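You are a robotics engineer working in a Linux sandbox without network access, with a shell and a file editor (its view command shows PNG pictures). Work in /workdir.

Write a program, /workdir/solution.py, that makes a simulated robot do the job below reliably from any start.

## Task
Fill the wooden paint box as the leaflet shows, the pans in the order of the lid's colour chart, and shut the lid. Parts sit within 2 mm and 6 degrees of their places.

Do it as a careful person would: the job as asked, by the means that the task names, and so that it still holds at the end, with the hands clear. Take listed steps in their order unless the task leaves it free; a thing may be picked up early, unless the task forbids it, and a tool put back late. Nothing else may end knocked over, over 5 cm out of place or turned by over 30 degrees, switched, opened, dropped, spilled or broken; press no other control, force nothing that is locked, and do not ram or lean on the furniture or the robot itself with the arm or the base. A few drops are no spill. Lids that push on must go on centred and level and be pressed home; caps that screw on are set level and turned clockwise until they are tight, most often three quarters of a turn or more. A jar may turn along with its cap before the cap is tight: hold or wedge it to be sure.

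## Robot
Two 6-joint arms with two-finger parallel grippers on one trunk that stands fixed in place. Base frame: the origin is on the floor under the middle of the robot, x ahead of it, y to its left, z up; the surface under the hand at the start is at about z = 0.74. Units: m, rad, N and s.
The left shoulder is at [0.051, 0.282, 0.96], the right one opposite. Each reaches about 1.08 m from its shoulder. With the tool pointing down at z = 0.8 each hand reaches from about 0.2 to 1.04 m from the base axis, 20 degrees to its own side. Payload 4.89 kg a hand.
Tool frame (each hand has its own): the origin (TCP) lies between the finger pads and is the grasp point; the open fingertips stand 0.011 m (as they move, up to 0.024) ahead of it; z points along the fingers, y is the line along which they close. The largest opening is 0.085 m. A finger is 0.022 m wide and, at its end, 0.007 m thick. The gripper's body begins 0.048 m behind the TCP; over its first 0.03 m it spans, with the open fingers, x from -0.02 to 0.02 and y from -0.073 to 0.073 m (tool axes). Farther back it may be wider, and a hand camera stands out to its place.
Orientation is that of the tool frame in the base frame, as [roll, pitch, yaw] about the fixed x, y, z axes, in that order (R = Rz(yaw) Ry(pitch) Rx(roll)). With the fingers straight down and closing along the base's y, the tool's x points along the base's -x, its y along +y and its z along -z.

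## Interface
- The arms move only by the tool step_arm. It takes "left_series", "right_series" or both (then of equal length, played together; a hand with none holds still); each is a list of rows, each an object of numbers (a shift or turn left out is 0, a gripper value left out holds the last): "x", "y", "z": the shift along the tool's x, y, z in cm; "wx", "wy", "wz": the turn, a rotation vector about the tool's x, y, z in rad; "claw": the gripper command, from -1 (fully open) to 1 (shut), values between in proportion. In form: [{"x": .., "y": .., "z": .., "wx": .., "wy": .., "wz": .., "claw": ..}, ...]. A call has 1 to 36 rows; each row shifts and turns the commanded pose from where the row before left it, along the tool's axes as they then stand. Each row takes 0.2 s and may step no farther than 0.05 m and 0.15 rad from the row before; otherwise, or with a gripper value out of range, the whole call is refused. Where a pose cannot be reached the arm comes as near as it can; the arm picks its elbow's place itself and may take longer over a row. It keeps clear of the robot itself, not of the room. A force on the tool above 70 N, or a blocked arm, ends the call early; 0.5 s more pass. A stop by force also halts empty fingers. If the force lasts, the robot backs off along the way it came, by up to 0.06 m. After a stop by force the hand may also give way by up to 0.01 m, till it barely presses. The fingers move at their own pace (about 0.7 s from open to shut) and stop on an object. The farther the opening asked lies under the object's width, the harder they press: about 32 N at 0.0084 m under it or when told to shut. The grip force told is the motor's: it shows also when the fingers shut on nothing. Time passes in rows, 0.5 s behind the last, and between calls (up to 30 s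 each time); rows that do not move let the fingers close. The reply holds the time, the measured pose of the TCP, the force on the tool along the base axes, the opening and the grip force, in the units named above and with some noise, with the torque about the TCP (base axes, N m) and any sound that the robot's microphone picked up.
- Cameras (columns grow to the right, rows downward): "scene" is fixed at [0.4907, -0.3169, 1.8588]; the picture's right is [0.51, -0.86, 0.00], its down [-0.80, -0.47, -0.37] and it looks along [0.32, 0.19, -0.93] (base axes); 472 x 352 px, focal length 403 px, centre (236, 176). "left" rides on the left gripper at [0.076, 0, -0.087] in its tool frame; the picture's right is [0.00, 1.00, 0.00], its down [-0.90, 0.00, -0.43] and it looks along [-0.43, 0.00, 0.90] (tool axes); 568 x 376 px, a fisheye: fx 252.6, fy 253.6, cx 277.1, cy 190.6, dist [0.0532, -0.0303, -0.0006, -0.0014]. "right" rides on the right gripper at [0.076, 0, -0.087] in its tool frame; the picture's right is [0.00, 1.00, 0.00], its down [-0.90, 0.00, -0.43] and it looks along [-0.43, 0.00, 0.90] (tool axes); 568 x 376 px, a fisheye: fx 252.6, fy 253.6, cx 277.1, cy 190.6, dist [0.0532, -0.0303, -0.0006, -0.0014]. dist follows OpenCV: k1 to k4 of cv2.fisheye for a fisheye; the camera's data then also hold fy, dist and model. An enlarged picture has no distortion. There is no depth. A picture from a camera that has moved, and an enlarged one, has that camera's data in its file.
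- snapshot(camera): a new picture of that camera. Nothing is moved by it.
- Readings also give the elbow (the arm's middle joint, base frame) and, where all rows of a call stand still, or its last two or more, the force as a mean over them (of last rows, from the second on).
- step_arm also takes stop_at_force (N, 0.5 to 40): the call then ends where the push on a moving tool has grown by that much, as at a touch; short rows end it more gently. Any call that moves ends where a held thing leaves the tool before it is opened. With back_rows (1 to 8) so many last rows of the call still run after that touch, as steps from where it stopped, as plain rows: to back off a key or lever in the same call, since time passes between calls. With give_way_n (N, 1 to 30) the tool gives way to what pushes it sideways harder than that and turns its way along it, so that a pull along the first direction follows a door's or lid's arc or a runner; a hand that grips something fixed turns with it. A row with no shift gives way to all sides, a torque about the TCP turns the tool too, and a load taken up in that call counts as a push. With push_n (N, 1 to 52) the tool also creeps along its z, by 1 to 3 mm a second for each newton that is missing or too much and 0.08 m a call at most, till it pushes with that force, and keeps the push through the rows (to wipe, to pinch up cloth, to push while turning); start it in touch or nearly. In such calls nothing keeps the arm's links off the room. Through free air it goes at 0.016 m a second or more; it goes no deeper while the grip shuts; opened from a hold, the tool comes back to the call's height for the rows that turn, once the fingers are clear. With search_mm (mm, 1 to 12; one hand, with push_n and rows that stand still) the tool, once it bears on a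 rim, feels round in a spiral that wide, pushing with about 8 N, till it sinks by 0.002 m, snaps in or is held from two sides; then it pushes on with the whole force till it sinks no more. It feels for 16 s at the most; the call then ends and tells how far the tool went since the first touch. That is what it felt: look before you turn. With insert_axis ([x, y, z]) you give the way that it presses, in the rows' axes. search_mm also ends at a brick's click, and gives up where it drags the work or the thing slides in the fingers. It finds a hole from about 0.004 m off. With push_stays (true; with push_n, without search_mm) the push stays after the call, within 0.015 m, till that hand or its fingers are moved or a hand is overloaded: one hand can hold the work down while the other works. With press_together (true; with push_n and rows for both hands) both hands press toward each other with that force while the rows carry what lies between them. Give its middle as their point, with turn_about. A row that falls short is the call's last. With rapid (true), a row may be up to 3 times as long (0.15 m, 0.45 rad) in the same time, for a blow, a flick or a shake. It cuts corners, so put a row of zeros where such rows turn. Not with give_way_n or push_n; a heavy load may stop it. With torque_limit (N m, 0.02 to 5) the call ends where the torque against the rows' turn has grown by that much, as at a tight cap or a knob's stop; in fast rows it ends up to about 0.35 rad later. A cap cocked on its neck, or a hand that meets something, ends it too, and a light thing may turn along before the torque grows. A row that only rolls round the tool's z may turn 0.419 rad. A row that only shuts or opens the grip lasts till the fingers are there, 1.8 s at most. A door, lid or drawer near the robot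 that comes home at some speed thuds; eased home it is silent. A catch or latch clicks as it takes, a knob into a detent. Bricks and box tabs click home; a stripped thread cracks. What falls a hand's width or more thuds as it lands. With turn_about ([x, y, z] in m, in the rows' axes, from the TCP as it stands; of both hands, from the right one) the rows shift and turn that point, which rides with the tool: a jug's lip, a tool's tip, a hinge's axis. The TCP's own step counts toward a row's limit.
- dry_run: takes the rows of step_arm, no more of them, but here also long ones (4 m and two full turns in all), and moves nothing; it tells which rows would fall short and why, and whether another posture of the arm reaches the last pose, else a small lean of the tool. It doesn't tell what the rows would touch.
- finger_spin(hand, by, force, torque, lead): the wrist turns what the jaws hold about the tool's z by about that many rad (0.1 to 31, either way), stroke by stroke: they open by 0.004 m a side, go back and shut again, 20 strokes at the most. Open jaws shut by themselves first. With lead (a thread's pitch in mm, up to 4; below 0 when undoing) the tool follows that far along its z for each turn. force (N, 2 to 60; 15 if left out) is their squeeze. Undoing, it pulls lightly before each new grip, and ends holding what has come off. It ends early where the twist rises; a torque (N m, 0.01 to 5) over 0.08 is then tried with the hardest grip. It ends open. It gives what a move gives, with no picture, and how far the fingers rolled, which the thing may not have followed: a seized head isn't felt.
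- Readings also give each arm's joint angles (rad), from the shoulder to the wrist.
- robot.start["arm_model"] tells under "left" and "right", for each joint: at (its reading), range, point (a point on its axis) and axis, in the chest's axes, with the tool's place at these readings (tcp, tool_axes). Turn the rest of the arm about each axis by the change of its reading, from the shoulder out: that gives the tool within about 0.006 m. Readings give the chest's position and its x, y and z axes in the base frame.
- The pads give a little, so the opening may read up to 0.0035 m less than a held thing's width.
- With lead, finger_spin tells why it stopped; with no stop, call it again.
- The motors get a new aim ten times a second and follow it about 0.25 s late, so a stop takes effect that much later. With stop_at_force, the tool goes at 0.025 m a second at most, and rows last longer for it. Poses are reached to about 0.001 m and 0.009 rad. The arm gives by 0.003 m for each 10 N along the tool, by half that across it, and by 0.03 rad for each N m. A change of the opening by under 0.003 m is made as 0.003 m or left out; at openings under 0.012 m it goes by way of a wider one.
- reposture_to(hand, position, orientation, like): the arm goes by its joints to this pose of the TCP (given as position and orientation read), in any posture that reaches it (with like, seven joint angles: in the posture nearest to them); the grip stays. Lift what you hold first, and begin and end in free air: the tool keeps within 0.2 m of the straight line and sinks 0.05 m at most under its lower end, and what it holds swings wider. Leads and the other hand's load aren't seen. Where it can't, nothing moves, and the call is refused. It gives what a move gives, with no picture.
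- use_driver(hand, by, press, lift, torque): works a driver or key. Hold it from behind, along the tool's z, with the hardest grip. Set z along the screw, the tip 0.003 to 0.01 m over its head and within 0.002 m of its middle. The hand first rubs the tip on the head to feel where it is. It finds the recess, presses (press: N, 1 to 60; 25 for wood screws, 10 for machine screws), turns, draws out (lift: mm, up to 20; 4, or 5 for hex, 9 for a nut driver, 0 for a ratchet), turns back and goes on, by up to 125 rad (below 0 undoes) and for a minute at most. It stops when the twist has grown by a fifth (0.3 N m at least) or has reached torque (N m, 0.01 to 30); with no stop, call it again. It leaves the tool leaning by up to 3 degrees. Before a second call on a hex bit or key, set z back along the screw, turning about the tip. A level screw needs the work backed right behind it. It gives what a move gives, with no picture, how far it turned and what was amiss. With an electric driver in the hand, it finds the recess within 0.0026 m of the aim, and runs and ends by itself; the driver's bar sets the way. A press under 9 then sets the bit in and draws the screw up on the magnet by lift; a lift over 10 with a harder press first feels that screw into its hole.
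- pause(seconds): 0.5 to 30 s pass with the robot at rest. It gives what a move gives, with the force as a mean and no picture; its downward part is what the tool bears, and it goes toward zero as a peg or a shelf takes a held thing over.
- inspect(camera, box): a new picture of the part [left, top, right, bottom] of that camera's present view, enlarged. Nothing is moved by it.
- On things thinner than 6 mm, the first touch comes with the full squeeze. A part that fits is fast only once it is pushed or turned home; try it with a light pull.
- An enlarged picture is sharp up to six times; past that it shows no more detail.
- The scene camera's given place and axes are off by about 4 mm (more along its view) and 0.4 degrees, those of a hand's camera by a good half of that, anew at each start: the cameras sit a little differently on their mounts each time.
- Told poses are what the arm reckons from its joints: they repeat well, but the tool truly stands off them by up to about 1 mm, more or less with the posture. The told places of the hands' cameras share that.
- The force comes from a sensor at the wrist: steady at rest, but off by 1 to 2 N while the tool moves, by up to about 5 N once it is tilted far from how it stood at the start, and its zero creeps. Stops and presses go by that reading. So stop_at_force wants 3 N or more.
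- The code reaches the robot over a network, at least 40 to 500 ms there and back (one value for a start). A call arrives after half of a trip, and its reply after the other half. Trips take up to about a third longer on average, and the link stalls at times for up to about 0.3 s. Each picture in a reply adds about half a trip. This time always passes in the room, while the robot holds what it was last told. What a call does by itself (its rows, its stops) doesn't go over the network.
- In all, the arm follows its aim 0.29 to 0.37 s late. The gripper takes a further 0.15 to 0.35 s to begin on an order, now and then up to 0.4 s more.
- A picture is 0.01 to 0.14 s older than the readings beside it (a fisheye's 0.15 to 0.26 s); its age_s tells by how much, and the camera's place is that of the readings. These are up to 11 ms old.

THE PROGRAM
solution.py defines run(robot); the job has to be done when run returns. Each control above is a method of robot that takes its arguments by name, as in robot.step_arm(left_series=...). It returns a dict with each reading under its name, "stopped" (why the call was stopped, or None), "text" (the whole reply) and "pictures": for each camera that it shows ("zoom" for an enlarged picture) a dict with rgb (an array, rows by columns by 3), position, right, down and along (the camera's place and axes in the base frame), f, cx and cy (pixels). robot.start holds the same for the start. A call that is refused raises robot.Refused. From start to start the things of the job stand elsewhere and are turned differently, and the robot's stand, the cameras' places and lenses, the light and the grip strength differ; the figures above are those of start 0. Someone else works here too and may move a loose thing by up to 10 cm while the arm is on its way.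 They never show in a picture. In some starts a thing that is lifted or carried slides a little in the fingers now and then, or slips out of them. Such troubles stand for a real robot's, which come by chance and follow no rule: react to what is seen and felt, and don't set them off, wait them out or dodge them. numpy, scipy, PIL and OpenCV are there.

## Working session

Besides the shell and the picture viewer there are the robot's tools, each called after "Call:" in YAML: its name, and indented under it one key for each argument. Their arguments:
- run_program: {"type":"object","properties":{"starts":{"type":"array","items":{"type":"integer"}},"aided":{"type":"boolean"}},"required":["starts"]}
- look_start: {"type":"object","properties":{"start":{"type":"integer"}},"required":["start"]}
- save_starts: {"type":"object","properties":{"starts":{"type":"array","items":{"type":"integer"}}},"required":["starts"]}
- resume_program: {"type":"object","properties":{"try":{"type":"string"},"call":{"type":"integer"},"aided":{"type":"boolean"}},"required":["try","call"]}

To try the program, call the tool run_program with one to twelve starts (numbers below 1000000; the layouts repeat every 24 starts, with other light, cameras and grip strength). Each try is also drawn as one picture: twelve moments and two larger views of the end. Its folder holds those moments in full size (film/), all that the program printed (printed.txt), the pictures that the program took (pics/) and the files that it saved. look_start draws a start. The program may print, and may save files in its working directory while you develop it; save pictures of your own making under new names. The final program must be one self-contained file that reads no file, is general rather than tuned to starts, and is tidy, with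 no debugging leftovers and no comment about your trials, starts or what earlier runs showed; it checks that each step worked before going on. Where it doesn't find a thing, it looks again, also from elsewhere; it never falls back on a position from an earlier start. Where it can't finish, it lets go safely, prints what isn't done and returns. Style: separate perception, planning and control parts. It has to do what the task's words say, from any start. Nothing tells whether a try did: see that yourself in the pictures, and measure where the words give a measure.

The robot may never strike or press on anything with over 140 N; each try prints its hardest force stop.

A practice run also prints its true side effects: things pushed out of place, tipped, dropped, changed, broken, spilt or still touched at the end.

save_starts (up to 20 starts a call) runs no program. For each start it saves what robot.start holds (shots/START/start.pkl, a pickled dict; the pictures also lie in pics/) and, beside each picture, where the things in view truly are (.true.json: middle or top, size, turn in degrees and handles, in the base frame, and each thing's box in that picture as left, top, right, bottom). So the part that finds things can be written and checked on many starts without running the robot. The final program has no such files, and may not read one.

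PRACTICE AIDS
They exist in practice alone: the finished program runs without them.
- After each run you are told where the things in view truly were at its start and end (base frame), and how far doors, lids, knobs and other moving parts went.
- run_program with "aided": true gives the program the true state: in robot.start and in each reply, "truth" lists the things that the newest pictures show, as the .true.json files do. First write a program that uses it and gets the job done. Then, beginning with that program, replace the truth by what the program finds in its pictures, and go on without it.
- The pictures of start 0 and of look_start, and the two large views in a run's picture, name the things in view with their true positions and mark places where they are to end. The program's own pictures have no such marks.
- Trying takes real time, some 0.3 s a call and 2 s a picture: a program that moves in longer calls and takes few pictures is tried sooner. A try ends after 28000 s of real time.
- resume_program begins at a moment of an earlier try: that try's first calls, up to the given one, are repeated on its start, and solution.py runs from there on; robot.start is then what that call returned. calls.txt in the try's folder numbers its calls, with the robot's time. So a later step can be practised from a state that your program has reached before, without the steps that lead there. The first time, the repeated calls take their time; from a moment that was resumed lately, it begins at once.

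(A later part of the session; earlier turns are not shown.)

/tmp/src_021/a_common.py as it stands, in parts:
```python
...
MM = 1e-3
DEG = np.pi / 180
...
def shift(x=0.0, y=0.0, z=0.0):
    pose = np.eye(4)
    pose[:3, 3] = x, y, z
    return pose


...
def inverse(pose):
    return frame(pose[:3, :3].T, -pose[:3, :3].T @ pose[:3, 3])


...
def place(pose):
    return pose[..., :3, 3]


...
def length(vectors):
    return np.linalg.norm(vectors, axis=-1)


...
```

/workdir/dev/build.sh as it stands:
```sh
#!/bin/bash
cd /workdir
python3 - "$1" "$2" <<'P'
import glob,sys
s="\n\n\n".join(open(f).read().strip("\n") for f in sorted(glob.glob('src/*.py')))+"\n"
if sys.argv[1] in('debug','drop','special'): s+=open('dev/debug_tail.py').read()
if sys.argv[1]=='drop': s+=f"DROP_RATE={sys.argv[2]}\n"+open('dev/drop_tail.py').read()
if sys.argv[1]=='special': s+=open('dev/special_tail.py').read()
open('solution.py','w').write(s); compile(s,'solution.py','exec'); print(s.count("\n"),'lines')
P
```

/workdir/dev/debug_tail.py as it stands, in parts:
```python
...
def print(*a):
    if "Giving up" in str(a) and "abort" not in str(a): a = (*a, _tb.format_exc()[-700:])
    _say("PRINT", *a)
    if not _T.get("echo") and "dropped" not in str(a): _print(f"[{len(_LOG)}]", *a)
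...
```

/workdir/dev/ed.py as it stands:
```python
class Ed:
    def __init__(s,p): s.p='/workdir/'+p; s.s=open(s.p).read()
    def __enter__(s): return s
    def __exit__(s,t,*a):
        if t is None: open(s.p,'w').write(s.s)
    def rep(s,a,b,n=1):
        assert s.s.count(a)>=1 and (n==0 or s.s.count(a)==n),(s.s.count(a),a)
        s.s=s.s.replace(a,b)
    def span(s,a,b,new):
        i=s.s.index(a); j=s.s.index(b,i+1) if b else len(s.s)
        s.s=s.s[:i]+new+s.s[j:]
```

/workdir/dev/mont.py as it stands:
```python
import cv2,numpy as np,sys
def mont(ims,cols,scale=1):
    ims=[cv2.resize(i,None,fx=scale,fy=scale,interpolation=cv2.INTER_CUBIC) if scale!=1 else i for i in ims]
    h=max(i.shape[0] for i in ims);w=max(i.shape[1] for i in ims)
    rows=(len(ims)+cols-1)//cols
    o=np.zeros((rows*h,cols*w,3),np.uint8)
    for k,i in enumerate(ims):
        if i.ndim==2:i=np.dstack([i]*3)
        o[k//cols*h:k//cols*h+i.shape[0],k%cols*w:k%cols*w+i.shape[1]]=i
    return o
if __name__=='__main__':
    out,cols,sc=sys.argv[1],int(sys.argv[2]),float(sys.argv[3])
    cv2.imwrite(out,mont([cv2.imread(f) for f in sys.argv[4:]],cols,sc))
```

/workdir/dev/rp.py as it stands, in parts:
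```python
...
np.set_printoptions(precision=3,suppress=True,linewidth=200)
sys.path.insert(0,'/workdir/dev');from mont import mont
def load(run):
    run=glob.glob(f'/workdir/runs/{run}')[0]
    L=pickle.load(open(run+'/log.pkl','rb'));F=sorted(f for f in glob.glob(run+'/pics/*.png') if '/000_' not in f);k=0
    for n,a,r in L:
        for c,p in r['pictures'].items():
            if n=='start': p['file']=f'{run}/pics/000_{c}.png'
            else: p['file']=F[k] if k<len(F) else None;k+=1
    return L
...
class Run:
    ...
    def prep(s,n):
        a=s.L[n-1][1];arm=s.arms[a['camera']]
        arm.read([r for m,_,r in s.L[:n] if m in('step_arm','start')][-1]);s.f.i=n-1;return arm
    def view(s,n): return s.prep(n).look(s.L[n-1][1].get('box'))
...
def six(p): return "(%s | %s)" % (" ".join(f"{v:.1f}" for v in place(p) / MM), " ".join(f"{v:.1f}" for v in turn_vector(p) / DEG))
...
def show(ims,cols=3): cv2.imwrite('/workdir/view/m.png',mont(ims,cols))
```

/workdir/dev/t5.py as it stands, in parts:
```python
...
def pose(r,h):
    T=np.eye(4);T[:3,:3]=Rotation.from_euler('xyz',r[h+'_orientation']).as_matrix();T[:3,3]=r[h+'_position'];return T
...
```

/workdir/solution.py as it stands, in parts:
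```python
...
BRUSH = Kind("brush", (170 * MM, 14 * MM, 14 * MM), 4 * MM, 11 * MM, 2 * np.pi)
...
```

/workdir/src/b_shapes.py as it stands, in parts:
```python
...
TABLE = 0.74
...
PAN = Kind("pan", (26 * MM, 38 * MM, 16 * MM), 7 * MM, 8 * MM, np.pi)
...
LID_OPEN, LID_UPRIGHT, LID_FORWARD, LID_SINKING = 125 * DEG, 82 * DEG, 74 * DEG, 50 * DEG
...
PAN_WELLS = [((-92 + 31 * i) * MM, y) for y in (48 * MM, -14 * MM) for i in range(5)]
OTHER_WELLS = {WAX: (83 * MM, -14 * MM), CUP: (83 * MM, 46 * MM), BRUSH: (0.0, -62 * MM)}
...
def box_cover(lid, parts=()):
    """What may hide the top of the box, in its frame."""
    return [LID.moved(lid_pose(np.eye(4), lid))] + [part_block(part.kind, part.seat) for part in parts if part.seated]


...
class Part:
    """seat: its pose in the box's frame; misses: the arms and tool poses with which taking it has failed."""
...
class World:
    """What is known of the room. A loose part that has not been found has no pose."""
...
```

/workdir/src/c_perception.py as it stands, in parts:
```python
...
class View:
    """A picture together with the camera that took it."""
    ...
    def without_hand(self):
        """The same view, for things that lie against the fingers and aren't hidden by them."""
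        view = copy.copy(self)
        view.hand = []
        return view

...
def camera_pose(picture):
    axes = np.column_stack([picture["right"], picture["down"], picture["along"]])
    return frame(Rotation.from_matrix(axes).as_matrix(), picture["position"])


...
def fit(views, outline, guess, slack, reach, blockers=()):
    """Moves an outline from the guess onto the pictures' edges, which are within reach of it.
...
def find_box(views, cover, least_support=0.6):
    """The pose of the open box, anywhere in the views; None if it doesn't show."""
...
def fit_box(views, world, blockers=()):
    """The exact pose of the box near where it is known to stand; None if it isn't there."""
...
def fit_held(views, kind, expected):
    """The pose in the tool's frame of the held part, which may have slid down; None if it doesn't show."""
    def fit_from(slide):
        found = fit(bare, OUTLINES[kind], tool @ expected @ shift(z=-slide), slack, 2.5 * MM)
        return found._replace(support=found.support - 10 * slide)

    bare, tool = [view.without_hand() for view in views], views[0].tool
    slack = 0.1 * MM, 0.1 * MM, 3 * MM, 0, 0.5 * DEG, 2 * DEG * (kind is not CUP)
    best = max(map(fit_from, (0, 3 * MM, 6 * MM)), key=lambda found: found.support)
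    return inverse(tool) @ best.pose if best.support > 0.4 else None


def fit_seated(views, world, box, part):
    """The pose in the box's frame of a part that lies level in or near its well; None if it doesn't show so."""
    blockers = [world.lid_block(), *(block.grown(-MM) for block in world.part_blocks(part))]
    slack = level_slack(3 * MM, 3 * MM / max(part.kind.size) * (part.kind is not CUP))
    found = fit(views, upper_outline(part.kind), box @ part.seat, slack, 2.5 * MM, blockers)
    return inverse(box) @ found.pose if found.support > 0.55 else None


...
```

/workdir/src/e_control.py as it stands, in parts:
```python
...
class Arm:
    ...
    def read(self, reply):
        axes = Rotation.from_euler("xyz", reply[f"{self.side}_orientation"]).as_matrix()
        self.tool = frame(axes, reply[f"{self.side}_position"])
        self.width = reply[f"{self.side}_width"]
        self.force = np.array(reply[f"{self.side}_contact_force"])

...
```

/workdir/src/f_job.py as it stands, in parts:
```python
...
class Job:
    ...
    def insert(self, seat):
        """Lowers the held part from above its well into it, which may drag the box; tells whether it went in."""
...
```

```bash
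cd /workdir; cat > dev/brush_meas.py <<'E'
import sys,json; sys.path.insert(0,'/workdir/dev')
from rp import *
def V(f):
    p=json.load(open(f[:-3]+'json'));p['rgb']=np.array(Image.open(f).convert('RGB'));return View(p,camera_pose(p),np.ones(3))
def world(b):
    W=World(.45,1.25,-.8,shift(1.3,-.9,TABLE),b)
    W.parts=[Part(str(i),k,shift(*w,k.size[2]/2-k.well_depth),None,None,True) for i,(k,w) in enumerate([(PAN,w) for w in PAN_WELLS]+list(OTHER_WELLS.items()))]
    return W
if __name__=='__main__':
  for d in sorted(glob.glob('/workdir/runs/'+sys.argv[1])):
    A=sorted(glob.glob(d+'/pics/*.png'));F=[f for f in A if 'zoom' not in f]
    f=F[-3] if A.index(F[-2])-A.index(F[-3])<3 else F[-2]
    v=V(f);W=world(None);b=find_box([v],box_cover(LID_OPEN,W.parts),0.4)
    if b is None: print(d,'none');continue
    out=[]
    for vs in ([V(g) for g in A[A.index(f)-2:A.index(f)]],[v]):
        W.box=b
        for _ in range(4):
            n=fit_box(vs,W)
            if n is not None: W.box=n
        p=fit_seated(vs,W,W.box,W.parts[-1]);out.append('None' if p is None else six(inverse(W.parts[-1].seat)@p))
    offs=[(length(place(inverse(q.seat)@p))/MM) for q in W.parts[:-1] for p in [fit_seated([v],W,W.box,q)] if p is not None]
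    print(os.path.basename(d),*out,'others max %.1f'%max(offs))
E
export OMP_NUM_THREADS=1; python dev/brush_meas.py '024_*' & python dev/brush_meas.py '021_*' > /tmp/o2; wait; cat /tmp/o2; python dev/mont.py /tmp/m1.png 3 0.72 runs/024_start1024/pics/{256,264,270,257,265,271}_zoom.png
```

```text
024_start1015 (0.2 0.3 0.0 | -0.0 -0.0 0.2) (0.0 0.7 0.0 | -0.0 -0.0 -0.1) others max 1.3
024_start1021 (-0.2 0.4 0.0 | -0.0 -0.0 0.3) (-0.6 0.8 0.0 | 0.0 0.0 -0.1) others max 0.6
024_start1022 (-6.2 0.0 0.0 | -0.0 -0.0 0.0) (0.1 0.2 -0.0 | 0.0 -0.0 0.1) others max 1.1
024_start1023 (0.2 0.2 0.0 | 0.0 -0.0 0.2) (-0.2 0.6 0.0 | 0.0 0.0 -0.1) others max 0.8
024_start1024 (-1.2 0.6 0.0 | 0.0 -0.0 0.2) (-1.4 0.7 0.0 | -0.0 -0.0 0.1) others max 0.8
024_start1025 (0.6 0.0 0.0 | 0.0 -0.0 0.8) (0.4 0.8 0.0 | 0.0 -0.0 0.3) others max 0.8
024_start1026 (-0.1 0.2 0.0 | 0.0 -0.0 -0.1) (-0.4 0.5 0.0 | -0.0 0.0 -0.3) others max 0.6
024_start1027 (0.8 -0.6 -0.0 | 0.0 -0.0 -0.4) (1.3 -0.2 -0.0 | 0.0 -0.0 -0.8) others max 1.1
024_start1028 (-0.1 -0.6 0.0 | -0.0 0.0 0.2) (0.0 0.2 -0.0 | 0.0 -0.0 -0.4) others max 0.9
024_start1029 (-0.3 -0.1 -0.0 | -0.0 -0.0 -0.0) (-0.0 0.2 -0.0 | 0.0 -0.0 -0.3) others max 1.4
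024_start1030 (0.0 0.2 0.0 | 0.0 0.0 0.4) (-0.6 0.5 0.0 | -0.0 0.0 0.0) others max 1.0
024_start1031 (0.1 -0.3 0.0 | -0.0 -0.0 -0.2) (-0.1 0.2 -0.0 | 0.0 -0.0 -0.5) others max 0.6
021_start1008 (0.7 0.3 0.0 | -0.0 -0.0 -0.1) (0.4 0.7 0.0 | 0.0 0.0 -0.0) others max 1.2
021_start1009 (0.4 0.3 0.0 | -0.0 0.0 -0.0) (-0.2 0.6 0.0 | 0.0 -0.0 -0.2) others max 0.8
021_start1010 (-0.2 0.7 0.0 | 0.0 0.0 -0.2) (-0.4 0.5 0.0 | -0.0 -0.0 -0.1) others max 0.6
021_start1011 (0.0 0.7 0.0 | 0.0 -0.0 0.6) (0.1 0.9 0.0 | 0.0 0.0 0.6) others max 1.2
021_start1012 (-0.9 0.2 0.0 | 0.0 -0.0 0.3) (-0.7 0.7 -0.0 | 0.0 -0.0 -0.1) others max 0.8
021_start1013 (0.1 -0.0 -0.0 | 0.0 -0.0 0.2) (0.4 0.6 -0.0 | 0.0 -0.0 -0.5) others max 1.0
021_start1014 (-0.8 -0.1 0.0 | -0.0 -0.0 -0.1) (-0.3 0.3 -0.0 | -0.0 -0.0 -0.2) others max 0.8
021_start1015 (0.2 -0.1 0.0 | 0.0 0.0 0.3) (-0.3 0.4 0.0 | -0.0 -0.0 -0.2) others max 1.1
021_start1016 (0.1 1.1 0.0 | -0.0 -0.0 -0.6) (-0.1 0.8 0.0 | -0.0 -0.0 -0.0) others max 1.0
021_start1017 (-0.2 -0.1 0.0 | -0.0 0.0 -0.1) (0.4 0.2 -0.0 | 0.0 -0.0 -0.5) others max 0.7
021_start1018 (-1.0 0.0 -0.0 | 0.0 0.0 -0.1) (-1.5 0.4 -0.0 | 0.0 -0.0 -0.3) others max 0.9
021_start1019 (0.3 -0.1 0.0 | -0.0 0.0 0.0) (-0.2 0.4 0.0 | 0.0 -0.0 -0.2) others max 0.8
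```

View /tmp/m1.png

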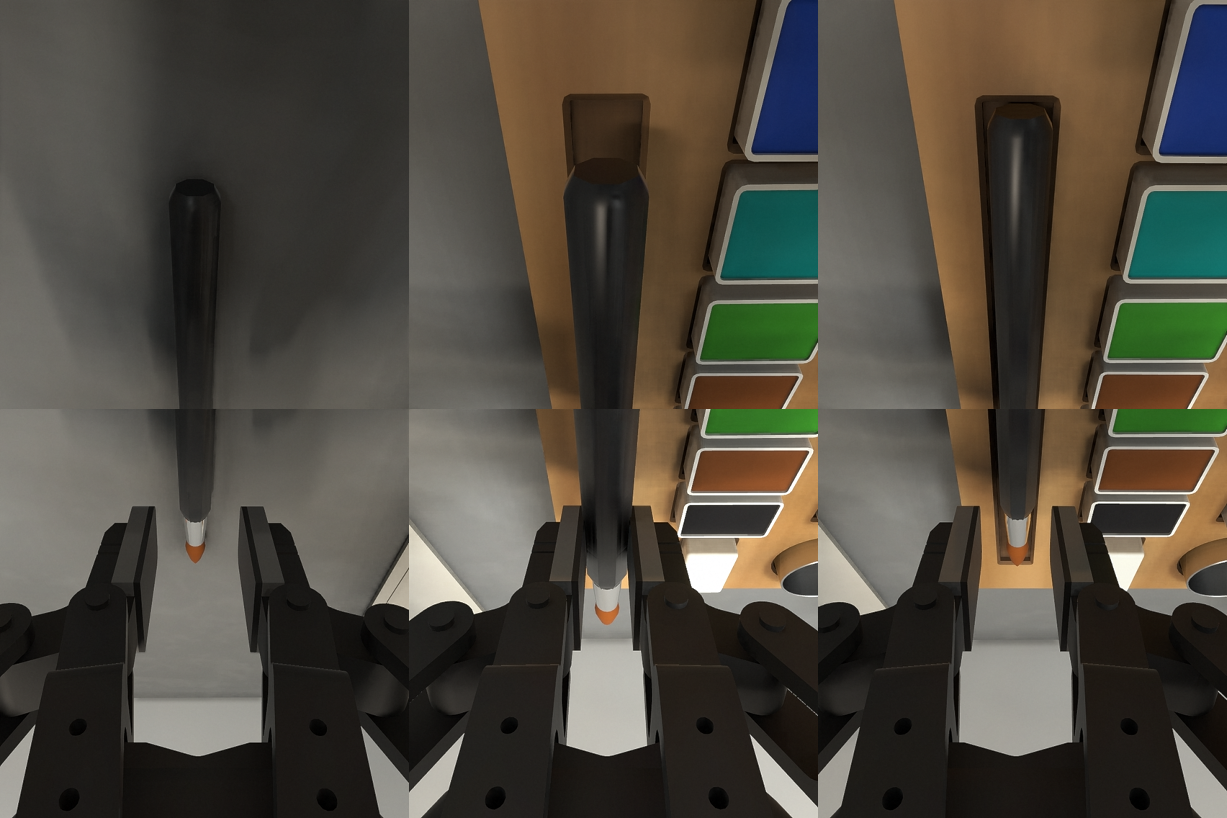

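```bash
cd /workdir; cat > /tmp/bm.py <<'E'
import sys,json; sys.path.insert(0,'/workdir/dev')
from rp import *
rows=[]
for d in sorted(glob.glob('/workdir/runs/019_*')+glob.glob('/workdir/runs/02[023]_*')):
    R=Run(os.path.basename(d));T=R.trace
    k=[i for i,l in enumerate(T) if 'PICK brush' in l]
    if not k: continue
    tilt=T[k[-1]].split()[6];T=T[k[-1]:];num=lambda l:int(l[1:].split()[0])
    nh=num([l for l in T if 'fit_held' in l][-1]);nr=num([l for l in T if 'RELEASE' in l][-1]);ns,nf=[num(l) for l in T if 'fit_seated brush' in l][:2]
    W=R.world(nh);P=W.parts[-1];views=[R.view(nh-1),R.view(nh)];hover=views[0].tool
    arm=R.prep(nh);arm.read(R.L[nr-1][2]);rel=arm.tool
    guess=inverse(rel)@W.box@shift(z=-1*MM)@P.seat
    bare=[v.without_hand() for v in views];out=[]
    f=fit(bare,brush_outline,hover@guess,(3*MM,1*MM,3*MM,0,.5*DEG,2*DEG),2.5*MM)
    pred=place(inverse(W.box@P.seat)@rel@inverse(hover)@f.pose)/MM
    m=[]
    for n,vs in((ns,[R.view(ns-1),R.view(ns)]),(nf,[R.view(nf)])):
        w=R.world(n);b=fit_box(vs,w);m.append(place(inverse(P.seat)@fit_seated(vs,w,b,w.parts[-1]))[0]/MM)
    sgn=np.sign(hover[:3,0]@W.box[:3,0])
    rows.append((sgn,pred[0],*m));print(os.path.basename(d)[:3],d[-4:],tilt,int(sgn),'pred %.1f z %.1f sup %.2f'%(pred[0],pred[2],f.support),'meas %.1f %.1f'%tuple(m))
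A=np.array(rows)
for s in(-1,1):
    B=A[A[:,0]==s];print(s,len(B),B.mean(0),B.std(0),'resid',(B[:,2]-B[:,1]).std(),(B[:,3]-B[:,1]).std())
E
export OMP_NUM_THREADS=1; python /tmp/bm.py | paste - -
```

```text
019 t120 5 -1 pred -0.6 z 2.0 sup 0.95 meas 0.1 -0.1	019 t121 0 -1 pred -0.6 z 2.2 sup 0.95 meas -0.7 -0.9
019 t123 0 -1 pred -0.9 z 2.9 sup 0.89 meas -0.1 -0.5	019 t124 0 -1 pred -0.3 z 1.5 sup 0.99 meas 0.1 0.1
019 t130 15 -1 pred 0.4 z 2.4 sup 0.95 meas 0.8 0.8	019 t133 0 -1 pred 0.2 z 2.8 sup 0.95 meas 0.6 0.1
019 t134 5 -1 pred 0.4 z 2.9 sup 0.95 meas 0.6 0.3	019 t135 0 -1 pred 0.5 z 2.7 sup 0.91 meas 0.8 0.4
019 t138 0 -1 pred 0.2 z 2.7 sup 0.93 meas 0.6 -0.8	019 t141 0 1 pred -0.1 z 1.2 sup 0.77 meas -0.1 -0.0
019 t142 0 -1 pred -1.0 z 3.1 sup 0.91 meas -0.3 -0.3	019 t143 10 -1 pred 1.2 z 1.9 sup 0.96 meas 0.9 0.4
020 t122 0 -1 pred -0.1 z 1.9 sup 0.94 meas -0.1 -0.9	020 t125 15 1 pred 0.0 z 2.4 sup 0.95 meas 0.3 0.5
020 t126 5 -1 pred 0.5 z 1.9 sup 0.93 meas -0.1 -0.2	020 t127 5 -1 pred -0.7 z 2.1 sup 0.92 meas -0.2 -0.3
020 t128 0 -1 pred 0.2 z 2.3 sup 0.82 meas 0.2 -0.7	020 t129 0 1 pred 0.2 z 2.4 sup 0.82 meas 0.3 0.7
020 t131 0 -1 pred 0.0 z 2.4 sup 0.97 meas 0.4 -0.4	020 t132 0 1 pred 0.1 z 1.9 sup 0.80 meas 0.3 0.5
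020 t136 25 -1 pred -0.4 z 2.5 sup 0.95 meas -0.1 -0.3	020 t137 0 -1 pred -0.9 z 2.7 sup 0.97 meas -0.4 -0.5
020 t139 0 1 pred -0.1 z 1.5 sup 0.93 meas -0.3 0.1	020 t140 0 1 pred 0.6 z 1.0 sup 0.90 meas 0.4 0.4
022 1009 0 -1 pred -0.3 z 1.5 sup 0.98 meas 0.2 -0.4	022 1010 0 -1 pred 0.8 z 2.2 sup 0.91 meas 0.8 0.8
022 1011 0 -1 pred -0.4 z 2.3 sup 0.93 meas -0.1 -0.4	022 1012 0 -1 pred -0.0 z 1.9 sup 0.97 meas 0.4 0.5
022 1016 0 -1 pred -0.2 z 2.9 sup 0.99 meas 0.1 -0.1	022 1019 0 -1 pred -0.3 z 1.9 sup 0.98 meas -0.2 -0.6
023 t124 0 -1 pred -0.8 z 1.1 sup 0.98 meas -0.5 -0.5	023 t133 0 -1 pred 0.2 z 2.8 sup 0.93 meas 0.5 0.1
023 t135 0 -1 pred -0.1 z 2.9 sup 0.91 meas -0.1 -0.5	023 t138 0 -1 pred -0.3 z 3.3 sup 0.90 meas 0.2 -0.8
023 t142 0 -1 pred -0.5 z 3.4 sup 0.92 meas 0.1 -0.3	-1 29 [-1.    -0.137  0.152 -0.209] [0.    0.516 0.422 0.467] resid 0.2894478948677825 0.4586193776671454
1 6 [1.    0.118 0.155 0.349] [0.    0.235 0.257 0.237] resid 0.15322547154593844 0.24931476246009537	
```

```bash
cd /workdir; cat > /tmp/bm2.py <<'E'
import sys,json; sys.path.insert(0,'/workdir/dev')
from brush_meas import *
rows=[]
for d in sorted(glob.glob('/workdir/runs/02[14]_*')):
    A=sorted(glob.glob(d+'/pics/*.png'));F=[f for f in A if 'zoom' not in f]
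    f=F[-3] if A.index(F[-2])-A.index(F[-3])<3 else F[-2];i=A.index(f)
    v=V(f);W=world(None);b=find_box([v],box_cover(LID_OPEN,W.parts),0.4);P=W.parts[-1]
    H,S=[V(g) for g in A[i-4:i-2]],[V(g) for g in A[i-2:i]];m=[]
    for vs in ([v],S):
        W.box=b
        for _ in range(6):
            n=fit_box(vs,W)
            if n is not None: W.box=n
        m.append(place(inverse(P.seat)@fit_seated(vs,W,W.box,P))[0]/MM)
    rel=shift(z=-.028)@S[0].pose@inverse(H[0].pose)
    g=inverse(rel)@W.box@shift(z=1*MM)@P.seat
    r=fit(H,brush_outline,g,(3*MM,1*MM,3*MM,0,.5*DEG,2*DEG),2.5*MM)
    pred=place(inverse(W.box@P.seat)@rel@r.pose)/MM
    print(d[-13:],'pred %.1f z %.1f sup %.2f'%(pred[0],pred[2],r.support),'meas %.1f %.1f'%tuple(m[::-1]))
E
export OMP_NUM_THREADS=1; python /tmp/bm2.py | paste - -
```

```text
021_start1008 pred -1.4 z 2.9 sup 0.94 meas 0.7 0.4	021_start1009 pred 0.5 z 2.3 sup 0.95 meas 0.5 -0.2
021_start1010 pred -0.3 z 3.0 sup 0.96 meas -0.2 -0.4	021_start1011 pred -0.6 z 2.3 sup 0.92 meas 0.0 0.1
021_start1012 pred -0.4 z 1.7 sup 0.97 meas -0.9 -0.7	021_start1013 pred -0.5 z 1.7 sup 0.95 meas 0.1 0.4
021_start1014 pred 0.3 z 3.5 sup 0.95 meas -0.8 -0.3	021_start1015 pred -0.5 z 1.5 sup 0.88 meas 0.1 -0.3
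021_start1016 pred -0.3 z 1.3 sup 0.94 meas 0.1 -0.1	021_start1017 pred -0.2 z 2.5 sup 0.86 meas -0.2 0.4
021_start1018 pred -0.8 z 0.9 sup 0.82 meas -1.1 -1.5	021_start1019 pred 0.2 z 2.0 sup 0.98 meas 0.3 -0.2
024_start1015 pred -0.1 z 0.5 sup 0.94 meas 0.1 0.0	024_start1021 pred -0.5 z 2.2 sup 0.92 meas -0.2 -0.6
024_start1022 pred -6.2 z 2.2 sup 0.89 meas -6.2 0.1	024_start1023 pred 0.3 z 2.2 sup 0.91 meas 0.2 -0.2
024_start1024 pred -2.0 z 2.8 sup 0.95 meas -1.2 -1.4	024_start1025 pred -0.1 z 2.1 sup 0.93 meas 0.5 0.4
024_start1026 pred -0.4 z 2.3 sup 0.91 meas -0.1 -0.4	024_start1027 pred 0.7 z 2.9 sup 0.92 meas 0.7 1.3
024_start1028 pred -0.0 z 3.9 sup 0.81 meas -0.1 0.0	024_start1029 pred -0.4 z 2.5 sup 0.78 meas -0.3 -0.0
024_start1030 pred -0.3 z 2.1 sup 0.88 meas 0.0 -0.6	024_start1031 pred 0.3 z 2.1 sup 0.91 meas 0.2 -0.1
```

```bash
cd /workdir; cp solution.py dev/solution_024.py; cat > /tmp/e.py <<'E'
import sys; sys.path.insert(0,'/workdir/dev')
from ed import Ed
with Ed('src/c_perception.py') as e:
    e.rep('''which may have slid down; None if it doesn't show."""
''','''which may have slid down; None if it doesn't show.

    Few edges tell where the brush lies lengthwise, so for that these views and the expected pose count alike.
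    """
''')
    e.rep('''    return inverse(tool) @ best.pose if best.support > 0.4 else None
''','''    pose = best.pose
    if kind is BRUSH:
        free = fit(bare, brush_outline, pose, (3 * MM, *slack[1:]), 2.5 * MM).pose
        pose = shift(*place(free - pose) / 2) @ pose
    return inverse(tool) @ pose if best.support > 0.4 else None
''')
E
python /tmp/e.py; cat dev/replay.py; dev/build.sh
```

```text
"""replay(run, n): the Job as it stood when call n+1 was to be made."""
exec(open('/workdir/dev/rp.py').read())
class Halt(BaseException): pass
def replay(name,n):
    f=Fake(load(name)[:n]);job=Job(f)
    try: job.do()
    except (IndexError,AssertionError,Halt) as e: print('ended',f.i,repr(e)[:100])
    return job
2189 lines
```

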